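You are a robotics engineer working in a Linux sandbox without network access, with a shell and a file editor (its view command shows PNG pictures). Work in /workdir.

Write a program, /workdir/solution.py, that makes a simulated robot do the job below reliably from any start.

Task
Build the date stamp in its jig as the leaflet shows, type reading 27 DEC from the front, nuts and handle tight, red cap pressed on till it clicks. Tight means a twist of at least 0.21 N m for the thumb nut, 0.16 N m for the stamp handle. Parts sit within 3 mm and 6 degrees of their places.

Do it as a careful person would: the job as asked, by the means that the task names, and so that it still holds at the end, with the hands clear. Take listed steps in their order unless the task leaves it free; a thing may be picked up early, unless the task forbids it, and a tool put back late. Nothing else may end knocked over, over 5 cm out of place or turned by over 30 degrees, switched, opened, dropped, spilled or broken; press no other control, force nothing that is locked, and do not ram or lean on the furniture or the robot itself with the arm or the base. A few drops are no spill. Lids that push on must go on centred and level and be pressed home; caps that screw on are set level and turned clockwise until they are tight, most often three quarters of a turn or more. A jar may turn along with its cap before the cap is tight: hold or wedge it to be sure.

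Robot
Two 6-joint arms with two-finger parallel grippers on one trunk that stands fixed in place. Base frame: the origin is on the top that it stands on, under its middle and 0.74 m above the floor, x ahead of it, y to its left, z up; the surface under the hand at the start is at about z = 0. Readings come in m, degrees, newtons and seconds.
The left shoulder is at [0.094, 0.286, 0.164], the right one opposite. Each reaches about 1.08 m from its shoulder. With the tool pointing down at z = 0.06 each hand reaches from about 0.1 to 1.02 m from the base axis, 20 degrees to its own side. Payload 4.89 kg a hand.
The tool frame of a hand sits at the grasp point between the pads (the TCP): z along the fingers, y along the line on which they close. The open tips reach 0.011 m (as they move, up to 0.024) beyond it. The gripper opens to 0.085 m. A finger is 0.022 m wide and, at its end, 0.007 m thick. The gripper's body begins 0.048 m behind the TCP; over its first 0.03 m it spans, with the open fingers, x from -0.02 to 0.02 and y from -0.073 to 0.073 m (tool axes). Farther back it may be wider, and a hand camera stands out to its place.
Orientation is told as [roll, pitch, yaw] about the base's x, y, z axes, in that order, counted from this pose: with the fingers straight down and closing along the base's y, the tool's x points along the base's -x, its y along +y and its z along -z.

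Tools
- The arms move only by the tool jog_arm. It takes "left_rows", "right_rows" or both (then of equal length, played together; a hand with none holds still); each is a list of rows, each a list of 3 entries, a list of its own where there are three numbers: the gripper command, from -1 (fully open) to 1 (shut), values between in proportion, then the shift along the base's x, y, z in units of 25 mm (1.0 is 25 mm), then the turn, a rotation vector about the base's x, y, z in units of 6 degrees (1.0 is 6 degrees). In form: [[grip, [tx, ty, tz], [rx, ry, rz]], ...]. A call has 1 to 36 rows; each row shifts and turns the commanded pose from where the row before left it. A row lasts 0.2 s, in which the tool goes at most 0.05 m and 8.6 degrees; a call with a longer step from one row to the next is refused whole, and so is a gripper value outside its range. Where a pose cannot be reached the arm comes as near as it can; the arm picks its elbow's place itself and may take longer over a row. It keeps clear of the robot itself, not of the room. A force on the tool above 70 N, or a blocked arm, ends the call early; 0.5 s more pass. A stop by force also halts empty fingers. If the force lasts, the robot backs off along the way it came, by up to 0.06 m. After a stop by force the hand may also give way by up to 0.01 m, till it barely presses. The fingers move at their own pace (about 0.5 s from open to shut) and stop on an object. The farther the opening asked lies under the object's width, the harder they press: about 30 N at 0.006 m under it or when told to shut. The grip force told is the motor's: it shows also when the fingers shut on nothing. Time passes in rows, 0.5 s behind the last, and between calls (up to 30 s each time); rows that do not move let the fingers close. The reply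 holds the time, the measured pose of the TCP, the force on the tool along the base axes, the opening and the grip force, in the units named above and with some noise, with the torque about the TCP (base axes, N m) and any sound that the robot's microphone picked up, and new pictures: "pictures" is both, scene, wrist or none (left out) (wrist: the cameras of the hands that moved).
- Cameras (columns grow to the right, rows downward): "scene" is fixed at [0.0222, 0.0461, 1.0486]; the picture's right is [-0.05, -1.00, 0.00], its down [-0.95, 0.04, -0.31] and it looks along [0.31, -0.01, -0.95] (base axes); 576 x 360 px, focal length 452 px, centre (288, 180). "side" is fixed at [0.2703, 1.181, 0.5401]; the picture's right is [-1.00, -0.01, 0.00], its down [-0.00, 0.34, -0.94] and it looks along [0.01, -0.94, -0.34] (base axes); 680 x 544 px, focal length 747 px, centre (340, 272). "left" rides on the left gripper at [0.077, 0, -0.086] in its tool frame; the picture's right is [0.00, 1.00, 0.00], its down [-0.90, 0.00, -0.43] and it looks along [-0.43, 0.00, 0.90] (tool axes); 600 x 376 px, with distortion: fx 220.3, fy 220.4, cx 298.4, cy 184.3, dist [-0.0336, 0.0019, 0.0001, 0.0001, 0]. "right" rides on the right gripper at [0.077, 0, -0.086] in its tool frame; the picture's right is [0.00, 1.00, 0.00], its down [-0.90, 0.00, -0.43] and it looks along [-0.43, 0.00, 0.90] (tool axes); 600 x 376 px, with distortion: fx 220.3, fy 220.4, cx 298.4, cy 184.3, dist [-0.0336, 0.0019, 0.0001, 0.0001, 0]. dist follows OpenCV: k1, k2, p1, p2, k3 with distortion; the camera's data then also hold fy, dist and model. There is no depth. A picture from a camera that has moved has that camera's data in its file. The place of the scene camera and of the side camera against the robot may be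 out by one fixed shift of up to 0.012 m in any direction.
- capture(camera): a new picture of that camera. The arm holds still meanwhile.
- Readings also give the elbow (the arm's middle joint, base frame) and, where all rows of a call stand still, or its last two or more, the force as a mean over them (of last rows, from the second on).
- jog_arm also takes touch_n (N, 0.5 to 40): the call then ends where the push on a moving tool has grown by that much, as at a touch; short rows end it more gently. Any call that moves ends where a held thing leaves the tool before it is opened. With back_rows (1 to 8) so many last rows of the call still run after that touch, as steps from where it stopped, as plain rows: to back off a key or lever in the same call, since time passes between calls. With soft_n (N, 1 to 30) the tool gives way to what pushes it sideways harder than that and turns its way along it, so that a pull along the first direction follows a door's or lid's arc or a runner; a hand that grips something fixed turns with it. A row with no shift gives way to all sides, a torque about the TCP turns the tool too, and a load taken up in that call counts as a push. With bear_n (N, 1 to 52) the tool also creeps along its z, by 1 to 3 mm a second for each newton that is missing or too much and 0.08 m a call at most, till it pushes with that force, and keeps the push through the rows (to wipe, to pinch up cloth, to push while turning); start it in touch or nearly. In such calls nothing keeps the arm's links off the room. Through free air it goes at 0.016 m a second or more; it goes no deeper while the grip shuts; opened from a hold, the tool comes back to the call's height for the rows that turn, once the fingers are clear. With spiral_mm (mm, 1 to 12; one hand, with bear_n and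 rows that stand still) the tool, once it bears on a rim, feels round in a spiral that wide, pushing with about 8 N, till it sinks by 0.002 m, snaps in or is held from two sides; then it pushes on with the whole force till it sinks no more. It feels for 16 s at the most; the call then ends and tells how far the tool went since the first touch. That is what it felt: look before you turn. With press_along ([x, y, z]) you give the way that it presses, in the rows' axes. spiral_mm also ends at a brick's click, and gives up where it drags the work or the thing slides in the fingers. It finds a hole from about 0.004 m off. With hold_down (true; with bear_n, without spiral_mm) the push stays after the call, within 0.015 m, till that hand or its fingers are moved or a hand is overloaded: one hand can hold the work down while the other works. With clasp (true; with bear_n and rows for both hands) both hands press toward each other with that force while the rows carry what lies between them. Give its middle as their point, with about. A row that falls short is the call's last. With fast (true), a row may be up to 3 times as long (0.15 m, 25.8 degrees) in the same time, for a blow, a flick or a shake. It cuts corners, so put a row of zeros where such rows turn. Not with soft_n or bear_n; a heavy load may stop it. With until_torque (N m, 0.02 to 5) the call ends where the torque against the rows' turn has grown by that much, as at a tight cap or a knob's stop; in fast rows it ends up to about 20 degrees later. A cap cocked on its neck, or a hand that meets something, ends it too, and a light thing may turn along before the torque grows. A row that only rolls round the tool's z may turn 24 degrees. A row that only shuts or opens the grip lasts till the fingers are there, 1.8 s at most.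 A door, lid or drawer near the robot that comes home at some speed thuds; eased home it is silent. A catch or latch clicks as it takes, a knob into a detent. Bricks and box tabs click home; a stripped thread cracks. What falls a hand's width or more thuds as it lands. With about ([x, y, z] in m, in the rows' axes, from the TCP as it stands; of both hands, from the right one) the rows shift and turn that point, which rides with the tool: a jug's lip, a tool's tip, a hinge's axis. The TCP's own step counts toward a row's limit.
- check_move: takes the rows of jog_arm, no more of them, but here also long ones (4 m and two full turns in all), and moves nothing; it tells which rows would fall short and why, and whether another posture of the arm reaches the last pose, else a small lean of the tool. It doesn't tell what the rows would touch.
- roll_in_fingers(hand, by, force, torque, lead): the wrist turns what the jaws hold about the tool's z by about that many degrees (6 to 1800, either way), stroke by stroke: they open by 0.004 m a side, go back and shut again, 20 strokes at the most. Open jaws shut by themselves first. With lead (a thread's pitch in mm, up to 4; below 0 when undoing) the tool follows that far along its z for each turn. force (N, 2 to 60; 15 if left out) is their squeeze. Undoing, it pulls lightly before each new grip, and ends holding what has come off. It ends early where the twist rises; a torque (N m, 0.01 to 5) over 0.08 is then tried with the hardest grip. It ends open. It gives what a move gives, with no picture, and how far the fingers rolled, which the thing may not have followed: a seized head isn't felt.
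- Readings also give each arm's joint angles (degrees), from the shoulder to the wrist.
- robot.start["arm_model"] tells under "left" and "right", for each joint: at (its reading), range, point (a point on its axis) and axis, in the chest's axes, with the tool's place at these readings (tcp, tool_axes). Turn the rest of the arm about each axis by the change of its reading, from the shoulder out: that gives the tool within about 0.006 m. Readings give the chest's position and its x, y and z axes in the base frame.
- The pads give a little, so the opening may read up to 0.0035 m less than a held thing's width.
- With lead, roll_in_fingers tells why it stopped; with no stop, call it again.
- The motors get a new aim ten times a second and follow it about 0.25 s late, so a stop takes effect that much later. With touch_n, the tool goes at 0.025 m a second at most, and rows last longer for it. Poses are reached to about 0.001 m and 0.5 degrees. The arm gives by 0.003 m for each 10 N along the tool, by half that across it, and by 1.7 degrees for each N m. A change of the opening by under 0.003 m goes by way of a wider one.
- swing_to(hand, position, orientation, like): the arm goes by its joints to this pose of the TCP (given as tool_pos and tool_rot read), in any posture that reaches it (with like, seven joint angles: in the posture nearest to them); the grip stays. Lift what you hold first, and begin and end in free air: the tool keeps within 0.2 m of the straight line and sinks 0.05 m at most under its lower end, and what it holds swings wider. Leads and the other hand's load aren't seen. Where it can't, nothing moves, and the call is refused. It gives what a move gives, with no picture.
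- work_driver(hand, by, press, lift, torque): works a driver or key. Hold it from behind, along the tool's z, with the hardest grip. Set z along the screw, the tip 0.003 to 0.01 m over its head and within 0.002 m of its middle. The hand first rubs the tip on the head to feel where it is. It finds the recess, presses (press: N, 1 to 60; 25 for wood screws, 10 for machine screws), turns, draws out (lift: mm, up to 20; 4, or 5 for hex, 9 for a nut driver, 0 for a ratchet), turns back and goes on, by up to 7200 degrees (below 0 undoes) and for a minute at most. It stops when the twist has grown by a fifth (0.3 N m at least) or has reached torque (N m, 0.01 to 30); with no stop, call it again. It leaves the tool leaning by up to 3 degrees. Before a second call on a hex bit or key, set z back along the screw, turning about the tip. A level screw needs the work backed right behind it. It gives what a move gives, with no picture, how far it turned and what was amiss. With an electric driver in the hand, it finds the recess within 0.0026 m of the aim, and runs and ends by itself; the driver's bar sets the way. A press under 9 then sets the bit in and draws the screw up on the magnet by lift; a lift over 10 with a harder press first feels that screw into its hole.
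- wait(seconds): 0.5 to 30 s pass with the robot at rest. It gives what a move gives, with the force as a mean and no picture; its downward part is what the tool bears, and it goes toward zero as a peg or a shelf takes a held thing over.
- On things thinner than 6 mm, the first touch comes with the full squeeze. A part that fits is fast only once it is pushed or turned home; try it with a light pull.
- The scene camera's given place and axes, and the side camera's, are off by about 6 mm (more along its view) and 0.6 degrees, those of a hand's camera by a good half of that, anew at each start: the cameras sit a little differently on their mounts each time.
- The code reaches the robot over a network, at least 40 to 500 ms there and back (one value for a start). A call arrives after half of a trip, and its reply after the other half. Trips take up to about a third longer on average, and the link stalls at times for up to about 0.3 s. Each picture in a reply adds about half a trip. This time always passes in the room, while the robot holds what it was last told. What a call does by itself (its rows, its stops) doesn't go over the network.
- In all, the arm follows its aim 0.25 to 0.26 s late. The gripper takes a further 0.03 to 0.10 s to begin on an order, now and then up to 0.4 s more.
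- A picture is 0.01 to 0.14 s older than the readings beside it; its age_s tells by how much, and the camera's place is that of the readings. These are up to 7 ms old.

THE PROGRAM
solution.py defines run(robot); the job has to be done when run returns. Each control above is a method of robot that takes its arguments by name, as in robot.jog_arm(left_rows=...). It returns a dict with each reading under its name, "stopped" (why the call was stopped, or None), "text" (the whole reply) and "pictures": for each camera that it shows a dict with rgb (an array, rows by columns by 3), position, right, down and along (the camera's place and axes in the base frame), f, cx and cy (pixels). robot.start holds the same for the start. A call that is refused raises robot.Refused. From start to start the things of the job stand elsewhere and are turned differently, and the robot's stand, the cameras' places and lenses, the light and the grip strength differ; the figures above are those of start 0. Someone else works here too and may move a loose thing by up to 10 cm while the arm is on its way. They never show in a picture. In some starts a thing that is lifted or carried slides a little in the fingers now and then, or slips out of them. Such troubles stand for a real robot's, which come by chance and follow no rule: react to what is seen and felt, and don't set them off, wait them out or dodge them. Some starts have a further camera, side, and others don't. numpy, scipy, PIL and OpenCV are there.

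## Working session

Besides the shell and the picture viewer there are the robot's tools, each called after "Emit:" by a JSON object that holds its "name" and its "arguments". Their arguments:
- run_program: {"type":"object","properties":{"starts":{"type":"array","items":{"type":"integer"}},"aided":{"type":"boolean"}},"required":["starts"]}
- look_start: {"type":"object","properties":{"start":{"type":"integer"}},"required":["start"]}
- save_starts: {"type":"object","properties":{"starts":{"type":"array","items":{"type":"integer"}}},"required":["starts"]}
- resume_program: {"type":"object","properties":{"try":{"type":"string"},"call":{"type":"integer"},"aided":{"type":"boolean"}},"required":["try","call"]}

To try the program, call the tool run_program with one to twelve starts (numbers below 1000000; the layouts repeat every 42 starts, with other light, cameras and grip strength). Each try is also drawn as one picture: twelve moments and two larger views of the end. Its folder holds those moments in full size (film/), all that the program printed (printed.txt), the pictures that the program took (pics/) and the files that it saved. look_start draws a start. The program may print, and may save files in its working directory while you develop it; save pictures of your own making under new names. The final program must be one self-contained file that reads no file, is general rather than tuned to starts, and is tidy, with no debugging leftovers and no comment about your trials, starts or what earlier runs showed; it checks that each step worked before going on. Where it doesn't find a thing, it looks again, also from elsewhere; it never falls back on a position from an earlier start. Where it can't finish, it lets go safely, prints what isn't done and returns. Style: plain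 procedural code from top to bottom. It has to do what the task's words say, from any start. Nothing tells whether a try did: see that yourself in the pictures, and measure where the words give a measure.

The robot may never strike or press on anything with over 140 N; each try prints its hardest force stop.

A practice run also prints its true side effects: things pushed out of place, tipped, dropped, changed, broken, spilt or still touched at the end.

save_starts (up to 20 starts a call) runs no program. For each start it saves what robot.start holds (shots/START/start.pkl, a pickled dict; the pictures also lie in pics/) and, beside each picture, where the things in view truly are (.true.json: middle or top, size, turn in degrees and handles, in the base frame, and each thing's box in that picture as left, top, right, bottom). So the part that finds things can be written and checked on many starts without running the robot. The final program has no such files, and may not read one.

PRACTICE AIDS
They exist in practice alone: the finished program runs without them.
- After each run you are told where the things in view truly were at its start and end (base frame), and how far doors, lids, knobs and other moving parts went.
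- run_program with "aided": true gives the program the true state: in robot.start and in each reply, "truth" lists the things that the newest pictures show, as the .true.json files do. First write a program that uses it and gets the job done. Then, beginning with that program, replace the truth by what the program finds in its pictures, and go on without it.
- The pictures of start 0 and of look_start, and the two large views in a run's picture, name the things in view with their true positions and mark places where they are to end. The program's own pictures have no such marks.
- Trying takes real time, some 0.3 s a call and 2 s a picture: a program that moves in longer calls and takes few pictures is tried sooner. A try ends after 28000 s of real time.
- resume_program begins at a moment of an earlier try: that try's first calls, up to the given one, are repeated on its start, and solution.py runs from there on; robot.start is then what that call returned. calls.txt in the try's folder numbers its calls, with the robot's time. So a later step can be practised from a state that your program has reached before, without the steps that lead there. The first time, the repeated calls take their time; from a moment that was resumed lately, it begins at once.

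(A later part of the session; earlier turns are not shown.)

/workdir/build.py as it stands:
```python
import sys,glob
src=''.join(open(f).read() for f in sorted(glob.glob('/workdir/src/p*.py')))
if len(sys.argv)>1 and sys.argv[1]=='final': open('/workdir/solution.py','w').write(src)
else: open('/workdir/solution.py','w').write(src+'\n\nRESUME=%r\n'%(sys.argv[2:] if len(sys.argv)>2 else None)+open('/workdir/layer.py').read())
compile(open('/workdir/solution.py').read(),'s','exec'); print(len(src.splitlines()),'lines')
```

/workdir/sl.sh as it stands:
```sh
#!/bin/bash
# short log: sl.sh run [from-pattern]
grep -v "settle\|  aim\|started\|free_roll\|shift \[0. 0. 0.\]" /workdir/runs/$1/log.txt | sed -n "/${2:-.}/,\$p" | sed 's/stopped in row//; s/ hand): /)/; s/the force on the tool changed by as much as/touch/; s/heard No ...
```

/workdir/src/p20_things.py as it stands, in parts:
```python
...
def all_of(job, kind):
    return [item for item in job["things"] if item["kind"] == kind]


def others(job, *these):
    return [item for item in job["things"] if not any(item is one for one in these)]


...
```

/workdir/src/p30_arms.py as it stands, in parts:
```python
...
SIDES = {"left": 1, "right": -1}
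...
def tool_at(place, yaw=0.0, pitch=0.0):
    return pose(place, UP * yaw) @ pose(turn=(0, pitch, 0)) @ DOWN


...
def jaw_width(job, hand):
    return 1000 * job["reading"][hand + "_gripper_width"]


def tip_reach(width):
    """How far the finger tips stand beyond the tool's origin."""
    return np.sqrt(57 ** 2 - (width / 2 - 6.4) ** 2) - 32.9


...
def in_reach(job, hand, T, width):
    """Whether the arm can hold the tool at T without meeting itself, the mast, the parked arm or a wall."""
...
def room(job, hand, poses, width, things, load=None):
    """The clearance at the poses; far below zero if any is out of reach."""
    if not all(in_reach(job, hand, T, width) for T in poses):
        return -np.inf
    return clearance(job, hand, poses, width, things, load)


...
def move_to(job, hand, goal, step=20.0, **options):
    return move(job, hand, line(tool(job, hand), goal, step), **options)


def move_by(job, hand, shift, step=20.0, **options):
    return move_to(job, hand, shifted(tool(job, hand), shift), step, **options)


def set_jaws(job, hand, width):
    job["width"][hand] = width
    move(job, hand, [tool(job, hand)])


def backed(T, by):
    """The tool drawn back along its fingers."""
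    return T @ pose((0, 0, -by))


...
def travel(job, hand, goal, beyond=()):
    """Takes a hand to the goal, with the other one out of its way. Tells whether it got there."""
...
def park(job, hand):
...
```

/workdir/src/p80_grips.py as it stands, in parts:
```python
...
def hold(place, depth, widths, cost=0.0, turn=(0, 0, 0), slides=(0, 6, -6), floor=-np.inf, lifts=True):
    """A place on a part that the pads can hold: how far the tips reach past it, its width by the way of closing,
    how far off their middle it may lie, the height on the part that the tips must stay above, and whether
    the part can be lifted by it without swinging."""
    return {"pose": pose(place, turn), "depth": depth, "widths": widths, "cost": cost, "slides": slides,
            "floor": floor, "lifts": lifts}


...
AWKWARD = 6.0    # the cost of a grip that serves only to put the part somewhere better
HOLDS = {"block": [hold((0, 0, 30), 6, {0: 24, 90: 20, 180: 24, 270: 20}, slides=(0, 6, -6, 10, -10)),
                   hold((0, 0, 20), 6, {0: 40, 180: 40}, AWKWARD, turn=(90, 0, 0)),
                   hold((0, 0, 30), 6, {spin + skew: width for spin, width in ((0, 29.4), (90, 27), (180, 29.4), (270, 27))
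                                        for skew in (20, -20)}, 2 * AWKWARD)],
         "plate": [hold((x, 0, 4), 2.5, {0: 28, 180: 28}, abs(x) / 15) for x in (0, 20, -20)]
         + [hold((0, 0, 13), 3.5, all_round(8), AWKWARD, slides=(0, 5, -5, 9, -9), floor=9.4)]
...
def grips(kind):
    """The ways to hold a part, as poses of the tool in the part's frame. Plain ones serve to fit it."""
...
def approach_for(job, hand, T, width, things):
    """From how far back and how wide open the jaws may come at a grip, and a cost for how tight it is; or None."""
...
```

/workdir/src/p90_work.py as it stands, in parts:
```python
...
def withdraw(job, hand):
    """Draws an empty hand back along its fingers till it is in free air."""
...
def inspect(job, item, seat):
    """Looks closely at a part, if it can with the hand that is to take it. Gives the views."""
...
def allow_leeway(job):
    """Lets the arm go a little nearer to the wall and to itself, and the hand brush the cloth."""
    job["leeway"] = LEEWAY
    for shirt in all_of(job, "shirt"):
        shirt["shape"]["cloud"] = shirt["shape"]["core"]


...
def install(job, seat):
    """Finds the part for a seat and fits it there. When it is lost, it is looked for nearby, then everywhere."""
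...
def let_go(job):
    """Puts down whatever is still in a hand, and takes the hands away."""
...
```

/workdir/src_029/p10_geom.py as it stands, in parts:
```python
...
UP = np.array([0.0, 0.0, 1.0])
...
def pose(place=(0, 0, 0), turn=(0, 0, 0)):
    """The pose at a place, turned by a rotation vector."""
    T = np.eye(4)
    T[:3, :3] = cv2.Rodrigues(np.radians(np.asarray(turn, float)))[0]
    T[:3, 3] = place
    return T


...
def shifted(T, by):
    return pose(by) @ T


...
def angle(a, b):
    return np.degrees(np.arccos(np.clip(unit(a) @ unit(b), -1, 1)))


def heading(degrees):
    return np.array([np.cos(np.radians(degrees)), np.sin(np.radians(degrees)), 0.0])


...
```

Emit:
{"name": "run_program", "arguments": {"starts": [166,162], "aided": true}}

```text
start 166: the program ran to its end; ended at 1309 s after 934 calls; force stops 0; side effects: none; picture: runs/031_start166/film.png
truly, at the start (base frame, m): type block letter c middle [0.259, 0.295, 0.026], turned -99.0 degrees; type block seven middle [0.166, 0.362, 0.02], turned -66.0 degrees; type block letter e middle [0.24, 0.183, 0.026], turned -99.0 degrees; type block two middle [0.386, 0.192, 0.02], turned -39.0 degrees; type block letter d middle [0.306, 0.211, 0.026], turned -99.0 degrees; stamp top plate middle [0.352, -0.337, 0.016], turned 125.0 degrees; thumb nut middle [0.223, -0.197, 0.016], turned -87.0 degrees; thumb nut middle [0.243, -0.24, 0.016], turned -9.0 degrees; stamp handle middle [0.229, -0.315, 0.045], turned -87.0 degrees; red handle cap middle [0.234, -0.394, 0.016], turned 82.0 degrees; date stamp leaflet middle [0.538, -0.255, 0.133], turned -87.0 degrees; green staff t-shirt middle [0.507, 0.143, 0.044]; type block letter n middle [0.312, 0.248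, 0.026], turned -99.0 degrees; type block five middle [0.299, 0.173, 0.026], turned -99.0 degrees; type case middle [0.279, 0.234, 0.013], turned -99.0 degrees; type block one middle [0.246, 0.22, 0.026], turned -99.0 degrees
truly, at the end (base frame, m): type block letter c middle [0.259, -0.058, 0.034], turned -90.0 degrees; type block two middle [0.259, 0.047, 0.034], turned -90.0 degrees; type block letter d middle [0.259, -0.011, 0.034], turned -90.0 degrees; stamp top plate middle [0.259, -0.006, 0.064], turned -90.0 degrees; thumb nut middle [0.259, 0.076, 0.069], turned -7.0 degrees; thumb nut middle [0.259, -0.088, 0.069], turned 2.0 degrees; stamp handle middle [0.259, -0.005, 0.099], turned 107.0 degrees; red handle cap middle [0.259, -0.005, 0.136], turned 112.0 degrees; date stamp leaflet middle [0.538, -0.255, 0.133], turned -87.0 degrees; type block letter n middle [0.312, 0.248, 0.026], turned -99.0 degrees; stamp parts board middle [0.258, -0.283, 0.01], turned -87.0 degrees; type case middle [0.279, 0.234, 0.013], turned -99.0 degrees; type block one middle [0.247, 0.22, 0.026], turned -99.0 degrees; type block five middle [0.299, 0.173, 0.026], turned -99.0 degrees; green staff t-shirt middle [0.507, 0.143, 0.044]
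type block 2: fitted
type block 7: fitted
type block D: fitted
type block E: fitted
type block C: fitted
top plate: fitted
left thumb nut: fitted
right thumb nut: the nut slipped out of the fingers; looking again
right thumb nut: fitted
handle: the handle slipped out of the fingers; looking again
handle: fitted
red cap: fitted

start 162: the program ran to its end; ended at 1068 s after 701 calls; force stops 0; side effects: none; picture: runs/031_start162/film.png
truly, at the start (base frame, m): type block letter c middle [0.291, 0.344, 0.026], turned -95.0 degrees; type block seven middle [0.401, 0.101, 0.02], turned -33.0 degrees; type block letter e middle [0.281, 0.23, 0.026], turned -95.0 degrees; type block two middle [0.161, 0.229, 0.02], turned 57.0 degrees; type block letter d middle [0.344, 0.263, 0.026], turned -95.0 degrees; stamp top plate middle [0.222, -0.402, 0.011], turned -13.0 degrees; thumb nut middle [0.268, -0.112, 0.009], turned 13.0 degrees; thumb nut middle [0.28, -0.205, 0.016], turned -90.0 degrees; stamp handle middle [0.28, -0.265, 0.045], turned -90.0 degrees; red handle cap middle [0.28, -0.323, 0.016], turned -90.0 degrees; date stamp leaflet middle [0.565, -0.292, 0.133], turned -94.0 degrees; type block letter n middle [0.347, 0.301, 0.026], turned -95.0 degrees; green staff t-shirt middle [0.557, 0.193, 0.044]; stamp frame middle [0.31, 0.045, 0.048], turned -90.0 degrees; type case middle [0.316, 0.285, 0.013], turned -95.0 degrees; stamp parts board middle [0.31, -0.235, 0.011], turned -90.0 degrees
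truly, at the end (base frame, m): type block letter c middle [0.31, -0.007, 0.034], turned -90.0 degrees; type block letter e middle [0.31, 0.016, 0.034], turned -90.0 degrees; type block letter d middle [0.31, 0.04, 0.034], turned -90.0 degrees; stamp top plate middle [0.309, 0.045, 0.064], turned 90.0 degrees; thumb nut middle [0.31, 0.127, 0.069], turned -95.0 degrees; thumb nut middle [0.309, -0.037, 0.069], turned 164.0 degrees; stamp handle middle [0.309, 0.045, 0.099], turned 114.0 degrees; red handle cap middle [0.309, 0.045, 0.136], turned -36.0 degrees; date stamp leaflet middle [0.565, -0.292, 0.133], turned -94.0 degrees; type block letter n middle [0.347, 0.301, 0.026], turned -95.0 degrees; type case middle [0.315, 0.285, 0.013], turned -95.0 degrees; type block one middle [0.284, 0.268, 0.026], turned -95.0 degrees; stamp parts board middle [0.311, -0.235, 0.011], turned -91.0 degrees; type block five middle [0.34, 0.225, 0.026], turned -95.0 degrees; green staff t-shirt middle [0.557, 0.193, 0.044]
type block 2: fitted
type block 7: fitted
type block D: fitted
type block E: fitted
type block C: fitted
top plate: fitted
left thumb nut: fitted
right thumb nut: fitted
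handle: fitted
red cap: fitted
```

```bash
cd /workdir && ./sl.sh 031_start166 "==== step type block 7" 190 | sed '/==== step type block D/q'; ./sl.sh 031_start162 "== install top plate" 190 | sed '/==== step left thumb/q'; grep -h calibrate runs/031*/log.txt | cut -c1-100
```

```text
[133 170s] ==== step type block 7 real 127 cpu 26
[133 170s] == install type block 7
[133 170s]  plan cpu 0.4 left direct=False plain=False w29 open47 cost15.7 lean 45 roll -25 grip [15.6  5.7 38.1]
[139 177s]  sight v[28, 29] block7 at [165.7 362.6  20. ] tilt 0 s0.73 m0.91  ERR [-0.3  0.6  0. ] tilt 0 dyaw -0.6 cpu 0.3
[139 177s]  plan cpu 0.3 left direct=False plain=False w29 open47 cost16.9 lean 45 roll -25 grip [17.4  6.3 40. ]
[143 180s]  confirm block7 at [165.8 362.6  20. ] tilt 0 s0.75 m0.93  ERR [-0.2  0.6  0. ] tilt 0 dyaw -0.2
[146 185s]  grasp width 24.4 in_hand [-15.7  -0.   42.3]
[151 191s]    stop jog_arm {'touch_n': 4}  15 (left)touch   F [0.6, 0.2, 0.9] Tz -0.01 z 40.8  
[154 198s]  set_down [352.1 362.5  68.6] cpu 0.1
[154 198s]  plan cpu 0.1 left direct=False plain=False w24 open42 cost6.4 lean 12 roll -72 grip [ 3.7  0.  47.4]
[160 201s]  sight v[31, 32] block7 at [314.4 395.6  20. ] tilt 0 s0.79 m0.91  ERR [0.4 0.6 0. ] tilt 0 dyaw 0.1 cpu 0.3
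[160 201s]  plan cpu 0.0 left direct=True plain=True w24 open42 cost1.1 lean 0 roll -67 grip [ 0.   0.  50.5]
[164 204s]  confirm block7 at [314.3 395.6  20. ] tilt 0 s0.79 m0.91  ERR [ 0.3  0.6 -0. ] tilt 0 dyaw 0.4
[169 212s]  grasp width 24.3 in_hand [-0.4  0.  51.8]
[181 225s]    stop jog_arm {'touch_n': 8}  14 (left)touch   F [-0.4, 0.2, 1.2] Tz 0.0 z 65.9  
[181 229s]  lower_onto True
[190 235s]  sits_right v[36, 37] True [0.6 1.1 0.4]  ERR [-0.6  0.5  0. ] tilt 0 dyaw 0.0
[190 235s] ==== step type block D real 171 cpu 28
[305 376s] == install top plate
[305 376s]  plan cpu 0.8 right direct=False plain=False w8 open26 cost10.2 lean 24 roll -162 grip [-0.8  0.  36.9]
[313 389s]  sight v[64, 65] plate at [ 222.  -402.1   10.5] tilt 0 s0.76  ERR [ 0.  -0.1 -0.5] tilt 0 dyaw -0.1 cpu 0.5
[313 389s]  plan cpu 0.3 right direct=False plain=False w8 open26 cost10.2 lean 24 roll -151 grip [-0.7 -0.3 36.9]
[317 397s]  confirm plate at [ 222.2 -402.2   10.5] tilt 0 s0.72  ERR [ 0.2 -0.2 -0.5] tilt 0 dyaw -0.1
[321 403s]  grasp width 7.6 in_hand [14.3 -0.  33.8]
[326 409s]    stop jog_arm {'touch_n': 4}  13 (right)touch  F [0.5, 0.7, -0.9] Tz 0.03 z 36.6  
[329 415s]  set_down [ 344.8 -426.1   55.3] cpu 0.1
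[329 415s]  plan cpu 0.1 right direct=True plain=True w28 open46 cost-0.3 lean 0 roll -119 grip [ 0.   0.  25.1]
[335 420s]  sight v[67, 68] plate at [ 340.1 -432.9   10.5] tilt 0 s0.81  ERR [ 0.1  0.1 -0.5] tilt 0 dyaw -0.5 cpu 0.5
[335 420s]  plan cpu 0.1 right direct=True plain=True w28 open46 cost-0.2 lean 0 roll -117 grip [ 0.   0.  25.1]
[339 424s]  confirm plate at [ 340.2 -432.9   10.5] tilt 0 s0.78  ERR [ 0.2  0.1 -0.5] tilt 0 dyaw -0.5
[344 432s]  grasp width 27.8 in_hand [-0.5  0.  24.5]
[356 451s]  lower_onto True
[365 459s]  sits_right v[72, 73] True [0.7 0.5 0.2]  ERR [ 0.4 -0.  -0.5] tilt 0 dyaw -0.3
[365 459s] ==== step left thumb nut real 324 cpu 35
[60 60s] calibrate [91. 85. 85. 91. 85. 84.] n=18 [(array([ 2.3, -0.4,  0.1]), array([ 0.1, -0.2,  0
[60 53s] calibrate [94. 87. 91. 90. 87. 89.] n=18 [(array([ 4.4,  2.7, -2.5]), array([-0.1,  0.1,  0
```

```bash
cd /workdir && cat > exp7.py <<'E'
job['width'] = {h: jaw_width(job, h) for h in SIDES}
seat = seats[first]; seat['base'] = all_of(job, 'frame')[0]
try: install(job, seat)
except Stuck as e: print(e)
let_go(job)
E
python3 build.py dev 029_start162 297 exp7.py
```

```text
1906 lines
```

Emit:
{"name": "resume_program", "arguments": {"try": "029_start162", "call": 325, "aided": true}}

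```text
start 162: the program ran to its end; ended at 479 s after 60 calls; force stops 0; side effects: none; picture: runs/032_start162/film.png
truly, at the start (base frame, m): type block letter c middle [0.291, 0.344, 0.026], turned -95.0 degrees; type block seven middle [0.401, 0.101, 0.02], turned -33.0 degrees; type block letter e middle [0.281, 0.23, 0.026], turned -95.0 degrees; type block two middle [0.161, 0.229, 0.02], turned 57.0 degrees; type block letter d middle [0.344, 0.263, 0.026], turned -95.0 degrees; stamp top plate middle [0.222, -0.402, 0.011], turned -13.0 degrees; thumb nut middle [0.268, -0.112, 0.009], turned 13.0 degrees; thumb nut middle [0.28, -0.205, 0.016], turned -90.0 degrees; stamp handle middle [0.28, -0.265, 0.045], turned -90.0 degrees; red handle cap middle [0.28, -0.323, 0.016], turned -90.0 degrees; date stamp leaflet middle [0.565, -0.292, 0.133], turned -94.0 degrees; type block letter n middle [0.347, 0.301, 0.026], turned -95.0 degrees; green staff t-shirt middle [0.557, 0.193, 0.044]; stamp frame middle [0.31, 0.045, 0.048], turned -90.0 degrees; type case middle [0.316, 0.285, 0.013], turned -95.0 degrees; stamp parts board middle [0.31, -0.235, 0.011], turned -90.0 degrees
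truly, at the end (base frame, m): type block letter c middle [0.311, -0.008, 0.034], turned -89.0 degrees; type block seven middle [0.31, 0.074, 0.034], turned -90.0 degrees; type block letter e middle [0.311, 0.017, 0.034], turned -90.0 degrees; type block letter d middle [0.31, 0.041, 0.034], turned -90.0 degrees; stamp top plate middle [0.31, 0.046, 0.065], turned 90.0 degrees; thumb nut middle [0.268, -0.112, 0.009], turned 13.0 degrees; thumb nut middle [0.28, -0.205, 0.016], turned -90.0 degrees; stamp handle middle [0.28, -0.265, 0.045], turned -90.0 degrees; red handle cap middle [0.28, -0.323, 0.016], turned -90.0 degrees; date stamp leaflet middle [0.565, -0.292, 0.133], turned -94.0 degrees; type block letter n middle [0.347, 0.301, 0.026], turned -95.0 degrees; type case middle [0.316, 0.285, 0.013], turned -95.0 degrees; type block one middle [0.284, 0.268, 0.026], turned -95.0 degrees; stamp parts board middle [0.31, -0.235, 0.011], turned -90.0 degrees; type block five middle [0.341, 0.225, 0.026], turned -95.0 degrees; green staff t-shirt middle [0.557, 0.193, 0.044]
```

```bash
cd /workdir && ./sl.sh 032_start162 . 190
```

```text
[297 396s] == install top plate
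[297 396s]  plan cpu 0.8 right direct=False plain=False w8 open26 cost10.2 lean 24 roll -162 grip [-0.8  0.  36.9]
[303 407s]  sight v[0, 1] plate at [ 222.1 -402.1   10.5] tilt 0 s0.77  ERR [ 0.1 -0.1 -0.5] tilt 0 dyaw -0.1 cpu 0.5
[303 407s]  plan cpu 0.4 right direct=False plain=False w8 open26 cost10.2 lean 24 roll -151 grip [-0.7 -0.3 36.9]
[307 414s]  confirm plate at [ 222.2 -402.3   10.5] tilt 0 s0.73  ERR [ 0.2 -0.3 -0.5] tilt 0 dyaw -0.1
[312 422s]  grasp width 7.4 in_hand [14.  -0.  34.6]
[317 428s]    stop jog_arm {'touch_n': 4}  13 (right)touch  F [0.1, 0.1, 2.1] Tz -0.01 z 37.1  
[320 434s]  set_down [ 348.1 -423.4   65.4] cpu 0.1
[320 434s]  plan cpu 0.1 right direct=True plain=True w28 open46 cost-0.3 lean 0 roll -118 grip [ 0.   0.  25.1]
[326 439s]  sight v[3, 4] plate at [ 340.4 -435.2   10.5] tilt 0 s0.80  ERR [ 0.4 -0.2 -0.5] tilt 0 dyaw -0.1 cpu 0.4
[326 439s]  plan cpu 0.1 right direct=True plain=True w28 open46 cost-0.2 lean 0 roll -117 grip [ 0.   0.  25.1]
[330 443s]  confirm plate at [ 340.4 -435.2   10.5] tilt 0 s0.79  ERR [ 0.4 -0.2 -0.5] tilt 0 dyaw -0.1
[334 450s]  grasp width 27.8 in_hand [ 0.5  0.  25.8]
[344 462s]    stop jog_arm {'touch_n': 8}  15 (right)touch  F [0.5, 0.2, 0.0] Tz 0.05 z 79.5  
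[344 466s]  lower_onto True
[353 474s]  sits_right v[8, 9] True [0.7 0.7 0. ]  ERR [ 0.5 -0.3 -0.5] tilt 0 dyaw 0.3
[357 479s] END real 279 cpu 4 rss 253
```

```bash
cd /workdir && cat > exp7.py <<'E'
job['width'] = {h: jaw_width(job, h) for h in SIDES}
seat = seats[first]; seat['base'] = all_of(job, 'frame')[0]
it = all_of(job, 'plate')[0]; old = it['pose']; views = inspect(job, it, seat)
keep = HOLDS['plate']; far = 1 if it['pose'][0, 0] > 0 else -1
HOLDS['plate'] = [hold((70 * far, 0, 4), 2.5, {0: 28, 180: 28}, AWKWARD, lifts=False)]; grips.cache_clear()
allow_leeway(job)
G = [g for g in grips('plate') if 20 < angle((it['pose'] @ g['pose'])[:3, 2], -UP) < 26 and in_reach(job, 'right', shifted(it['pose'] @ g['pose'], (-55, 9, 0)), 36) and approach_for(job, 'right', it['pose'] @ g['pose'], 28, others(job, it))]
g = min(G, key=lambda g: g['cost']); T = it['pose'] @ g['pose']
print(travel(job, 'right', backed(T, 45))); move_to(job, 'right', T, 5); set_jaws(job, 'right', 0)
print(move_by(job, 'right', np.array((-55, 9, 0.5)), 5, touch_n=8)); set_jaws(job, 'right', 38); it['pose'] = shifted(old, (-55, 9, 0)); withdraw(job, 'right'); park(job, 'right')
it['pose'] = old; HOLDS['plate'] = keep; grips.cache_clear(); job['leeway'] = 0
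try: install(job, seat)
except Stuck as e: print(e)
let_go(job)
E
python3 build.py dev 029_start162 297 exp7.py; sed -i 's/exec(open(.\/workdir\/. + RESUME\[2\]).read(), globals() | locals())/globals().update(job=job, seats=seats, first=first); exec(open("\/workdir\/" + RESUME[2]).read(), globals())/' layer.py; grep -n "RESUME\[2\]" layer.py;  python3 build.py dev 029_start162 297 exp7.py
```

```text
1906 lines
116:            if len(RESUME) > 2: globals().update(job=job, seats=seats, first=first); exec(open("/workdir/" + RESUME[2]).read(), globals())
1906 lines
```

Emit:
{"name": "resume_program", "arguments": {"try": "029_start162", "call": 325, "aided": true}}

```text
start 162: the program ran to its end; ended at 407 s after 6 calls; force stops 0; side effects: none; picture: runs/033_start162/film.png
truly, at the start (base frame, m): type block letter c middle [0.291, 0.344, 0.026], turned -95.0 degrees; type block seven middle [0.401, 0.101, 0.02], turned -33.0 degrees; type block letter e middle [0.281, 0.23, 0.026], turned -95.0 degrees; type block two middle [0.161, 0.229, 0.02], turned 57.0 degrees; type block letter d middle [0.344, 0.263, 0.026], turned -95.0 degrees; stamp top plate middle [0.222, -0.402, 0.011], turned -13.0 degrees; thumb nut middle [0.268, -0.112, 0.009], turned 13.0 degrees; thumb nut middle [0.28, -0.205, 0.016], turned -90.0 degrees; stamp handle middle [0.28, -0.265, 0.045], turned -90.0 degrees; red handle cap middle [0.28, -0.323, 0.016], turned -90.0 degrees; date stamp leaflet middle [0.565, -0.292, 0.133], turned -94.0 degrees; type block letter n middle [0.347, 0.301, 0.026], turned -95.0 degrees; green staff t-shirt middle [0.557, 0.193, 0.044]; stamp frame middle [0.31, 0.045, 0.048], turned -90.0 degrees; type case middle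 [0.316, 0.285, 0.013], turned -95.0 degrees; stamp parts board middle [0.31, -0.235, 0.011], turned -90.0 degrees
truly, at the end (base frame, m): type block letter c middle [0.311, -0.008, 0.034], turned -89.0 degrees; type block seven middle [0.31, 0.074, 0.034], turned -90.0 degrees; type block letter e middle [0.311, 0.017, 0.034], turned -90.0 degrees; type block two middle [0.31, 0.099, 0.034], turned -89.0 degrees; type block letter d middle [0.31, 0.041, 0.034], turned -90.0 degrees; stamp top plate middle [0.222, -0.402, 0.011], turned -13.0 degrees; thumb nut middle [0.268, -0.112, 0.009], turned 13.0 degrees; thumb nut middle [0.28, -0.205, 0.016], turned -90.0 degrees; stamp handle middle [0.28, -0.265, 0.045], turned -90.0 degrees; red handle cap middle [0.28, -0.323, 0.016], turned -90.0 degrees; stamp parts board middle [0.31, -0.235, 0.011], turned -90.0 degrees; date stamp leaflet middle [0.565, -0.292, 0.133], turned -94.0 degrees; type block letter n middle [0.347, 0.301, 0.026], turned -95.0 degrees; type case middle [0.316, 0.285, 0.013], turned -95.0 degrees; type block one middle [0.284, 0.268, 0.026], turned -95.0 degrees; type block five middle [0.341, 0.225, 0.026], turned -95.0 degrees
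Traceback (most recent call last):
  File "solution.py", line 2025, in run
    if len(RESUME) > 2: globals().update(job=job, seats=seats, first=first); exec(open("/workdir/" + RESUME[2]).read(), globals())
                                                                             ~~~~^^^^^^^^^^^^^^^^^^^^^^^^^^^^^^^^^^^^^^^^^^^^^^^^^
  File "<string>", line 8, in <module>
ValueError: min() iterable argument is empty
```

```bash
cd /workdir && ./sl.sh 033_start162 . 190
```

```text
[297 396s]  plan cpu 0.8 right direct=False plain=False w8 open26 cost10.2 lean 24 roll -162 grip [-0.8  0.  36.9]
[303 406s]  sight v[0, 1] plate at [ 222.  -402.1   10.5] tilt 0 s0.77  ERR [-0.  -0.1 -0.5] tilt 0 dyaw -0.1 cpu 0.5
[303 406s] END real 8 cpu 2 rss 252
```

```bash
cd /workdir && cat > exp7.py <<'E'
job['width'] = {h: jaw_width(job, h) for h in SIDES}
seat = seats[first]; seat['base'] = all_of(job, 'frame')[0]
it = all_of(job, 'plate')[0]; old = it['pose']; d = heading(-13); end = old[:3, 3] + 95 * d
set_jaws(job, 'right', 0); job['leeway'] = 8
C = []
for lean in (0, 8, 16, 24):
  for way in range(0, 360, 30):
    for yaw in (-13, 167, 77, -103):
        T = pose(turn=lean * heading(way)) @ tool_at((0, 0, 0), yaw); T[:3, 3] = end + 22 * d + 4.5 * UP - T[:3, 2] * tip_reach(0) + UP * lean * 0.1
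        if room(job, 'right', [T, shifted(T, -68 * d), shifted(T, 40 * UP)], 0, others(job, it)) > 1: C.append(T)
print(len(C)); T = C[0]
print(travel(job, 'right', shifted(T, 50 * UP))); move_to(job, 'right', T, 5)
print(move_by(job, 'right', -68 * d, 4, touch_n=8)); move_by(job, 'right', 5 * d + 70 * UP); set_jaws(job, 'right', 46); park(job, 'right'); job['leeway'] = 0
try: install(job, seat)
except Stuck as e: print(e)
let_go(job)
E
python3 build.py dev 029_start162 297 exp7.py
```

```text
1906 lines
```

Emit:
{"name": "resume_program", "arguments": {"try": "029_start162", "call": 325, "aided": true}}

```text
start 162: the program ran to its end; ended at 544 s after 101 calls; force stops 0; side effects: none; picture: runs/034_start162/film.png
truly, at the start (base frame, m): type block letter c middle [0.291, 0.344, 0.026], turned -95.0 degrees; type block seven middle [0.401, 0.101, 0.02], turned -33.0 degrees; type block letter e middle [0.281, 0.23, 0.026], turned -95.0 degrees; type block two middle [0.161, 0.229, 0.02], turned 57.0 degrees; type block letter d middle [0.344, 0.263, 0.026], turned -95.0 degrees; stamp top plate middle [0.222, -0.402, 0.011], turned -13.0 degrees; thumb nut middle [0.268, -0.112, 0.009], turned 13.0 degrees; thumb nut middle [0.28, -0.205, 0.016], turned -90.0 degrees; stamp handle middle [0.28, -0.265, 0.045], turned -90.0 degrees; red handle cap middle [0.28, -0.323, 0.016], turned -90.0 degrees; date stamp leaflet middle [0.565, -0.292, 0.133], turned -94.0 degrees; type block letter n middle [0.347, 0.301, 0.026], turned -95.0 degrees; green staff t-shirt middle [0.557, 0.193, 0.044]; stamp frame middle [0.31, 0.045, 0.048], turned -90.0 degrees; type case middle [0.316, 0.285, 0.013], turned -95.0 degrees; stamp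 parts board middle [0.31, -0.235, 0.011], turned -90.0 degrees
truly, at the end (base frame, m): type block letter c middle [0.311, -0.008, 0.034], turned -89.0 degrees; type block seven middle [0.31, 0.074, 0.034], turned -90.0 degrees; type block letter e middle [0.311, 0.016, 0.034], turned -90.0 degrees; type block two middle [0.31, 0.098, 0.034], turned -89.0 degrees; type block letter d middle [0.31, 0.04, 0.034], turned -90.0 degrees; stamp top plate middle [0.31, 0.044, 0.065], turned 90.0 degrees; thumb nut middle [0.268, -0.112, 0.009], turned 13.0 degrees; thumb nut middle [0.28, -0.205, 0.016], turned -90.0 degrees; stamp handle middle [0.28, -0.265, 0.045], turned -90.0 degrees; red handle cap middle [0.28, -0.323, 0.016], turned -90.0 degrees; date stamp leaflet middle [0.565, -0.292, 0.133], turned -94.0 degrees; type block letter n middle [0.347, 0.301, 0.026], turned -95.0 degrees; type case middle [0.316, 0.285, 0.013], turned -95.0 degrees; type block one middle [0.284, 0.268, 0.026], turned -95.0 degrees; type block five middle [0.341, 0.225, 0.026], turned -95.0 degrees; stamp parts board middle [0.31, -0.235, 0.011], turned -90.0 degrees
11
True
False
top plate: the plate is not where it was; looking again
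```

```bash
cd /workdir && ./sl.sh 034_start162 . 190
```

```text
[302 403s]    stop jog_arm {'touch_n': 8}  17 (right)touch  F [-0.3, -1.0, 3.7] Tz 0.0 z 28.5  
[306 412s] == install top plate
[306 412s]  plan cpu 0.8 right direct=False plain=False w8 open26 cost10.2 lean 24 roll -162 grip [-0.8  0.  36.9]
[312 422s] sight raised the plate is not where it was
[321 429s] search_near cpu 2 [ 221.9 -402.1   10.5] ['plate at [ 175.3 -391.3   10.5] tilt 0 s0.70']
[321 429s]  plan cpu 0.4 right direct=False plain=False w28 open44 cost22.6 lean 24 roll -163 grip [-53.6   0.   26.7]
[327 438s]  sight v[5, 6] plate at [ 175.2 -391.6   10.5] tilt 0 s0.74  ERR [ 0.2 -0.6 -0.5] tilt 0 dyaw 0.3 cpu 0.4
[327 438s]  plan cpu 0.4 right direct=False plain=False w28 open44 cost22.6 lean 24 roll -163 grip [-53.6   0.   26.7]
[331 447s]  confirm plate at [ 175.  -391.5   10.5] tilt 0 s0.72  ERR [ 0.  -0.5 -0.5] tilt 0 dyaw 0.2
[335 454s]  grasp width 27.8 in_hand [-38.2   0.   46.4]
[339 465s]  plan cpu 0.5 right direct=False plain=False w8 open24 cost9.8 lean 12 roll -167 grip [-4.6  1.7 36.2]
[346 478s]  sight v[8, 9] plate at [ 263.9 -405.    10.5] tilt 0 s0.79  ERR [-0.1 -0.  -0.5] tilt 0 dyaw 0.1 cpu 0.5
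[346 478s]  plan cpu 0.5 right direct=False plain=False w8 open26 cost9.7 lean 24 roll 68 grip [-0.4 -0.7 36.9]
[350 483s]  confirm plate at [ 263.9 -404.9   10.5] tilt 0 s0.78  ERR [-0.1  0.1 -0.5] tilt 0 dyaw 0.1
[354 489s]  grasp width 7.4 in_hand [-14.7  -0.   34.3]
[359 495s]    stop jog_arm {'touch_n': 4}  13 (right)touch  F [0.9, -0.6, -0.5] Tz 0.02 z 37.1  
[362 501s]  set_down [ 340.  -426.3   54.5] cpu 0.1
[362 501s]  plan cpu 0.1 right direct=True plain=True w28 open46 cost-0.1 lean 0 roll 62 grip [ 0.   0.  25.1]
[368 505s]  sight v[11, 12] plate at [ 340.3 -435.4   10.5] tilt 0 s0.80  ERR [-0.7 -0.4 -0.5] tilt 0 dyaw -0.3 cpu 0.4
[368 505s]  plan cpu 0.1 right direct=True plain=True w28 open46 cost-0.2 lean 0 roll 61 grip [ 0.   0.  25.1]
[372 509s]  confirm plate at [ 340.4 -435.3   10.5] tilt 0 s0.78  ERR [-0.6 -0.3 -0.5] tilt 0 dyaw -0.3
[376 516s]  grasp width 28.0 in_hand [ 0.5  0.  24.9]
[385 527s]    stop jog_arm {'touch_n': 8}  15 (right)touch  F [-0.1, 0.2, 1.0] Tz 0.01 z 79.2  
[385 531s]  lower_onto True
[394 538s]  sits_right v[16, 17] True [1.6 1.5 0.1]  ERR [ 0.2 -0.4 -0.5] tilt 0 dyaw 0.4
[398 544s] END real 109 cpu 12 rss 255
```

```bash
cd /workdir && python3 build.py
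```

```text
1906 lines
```

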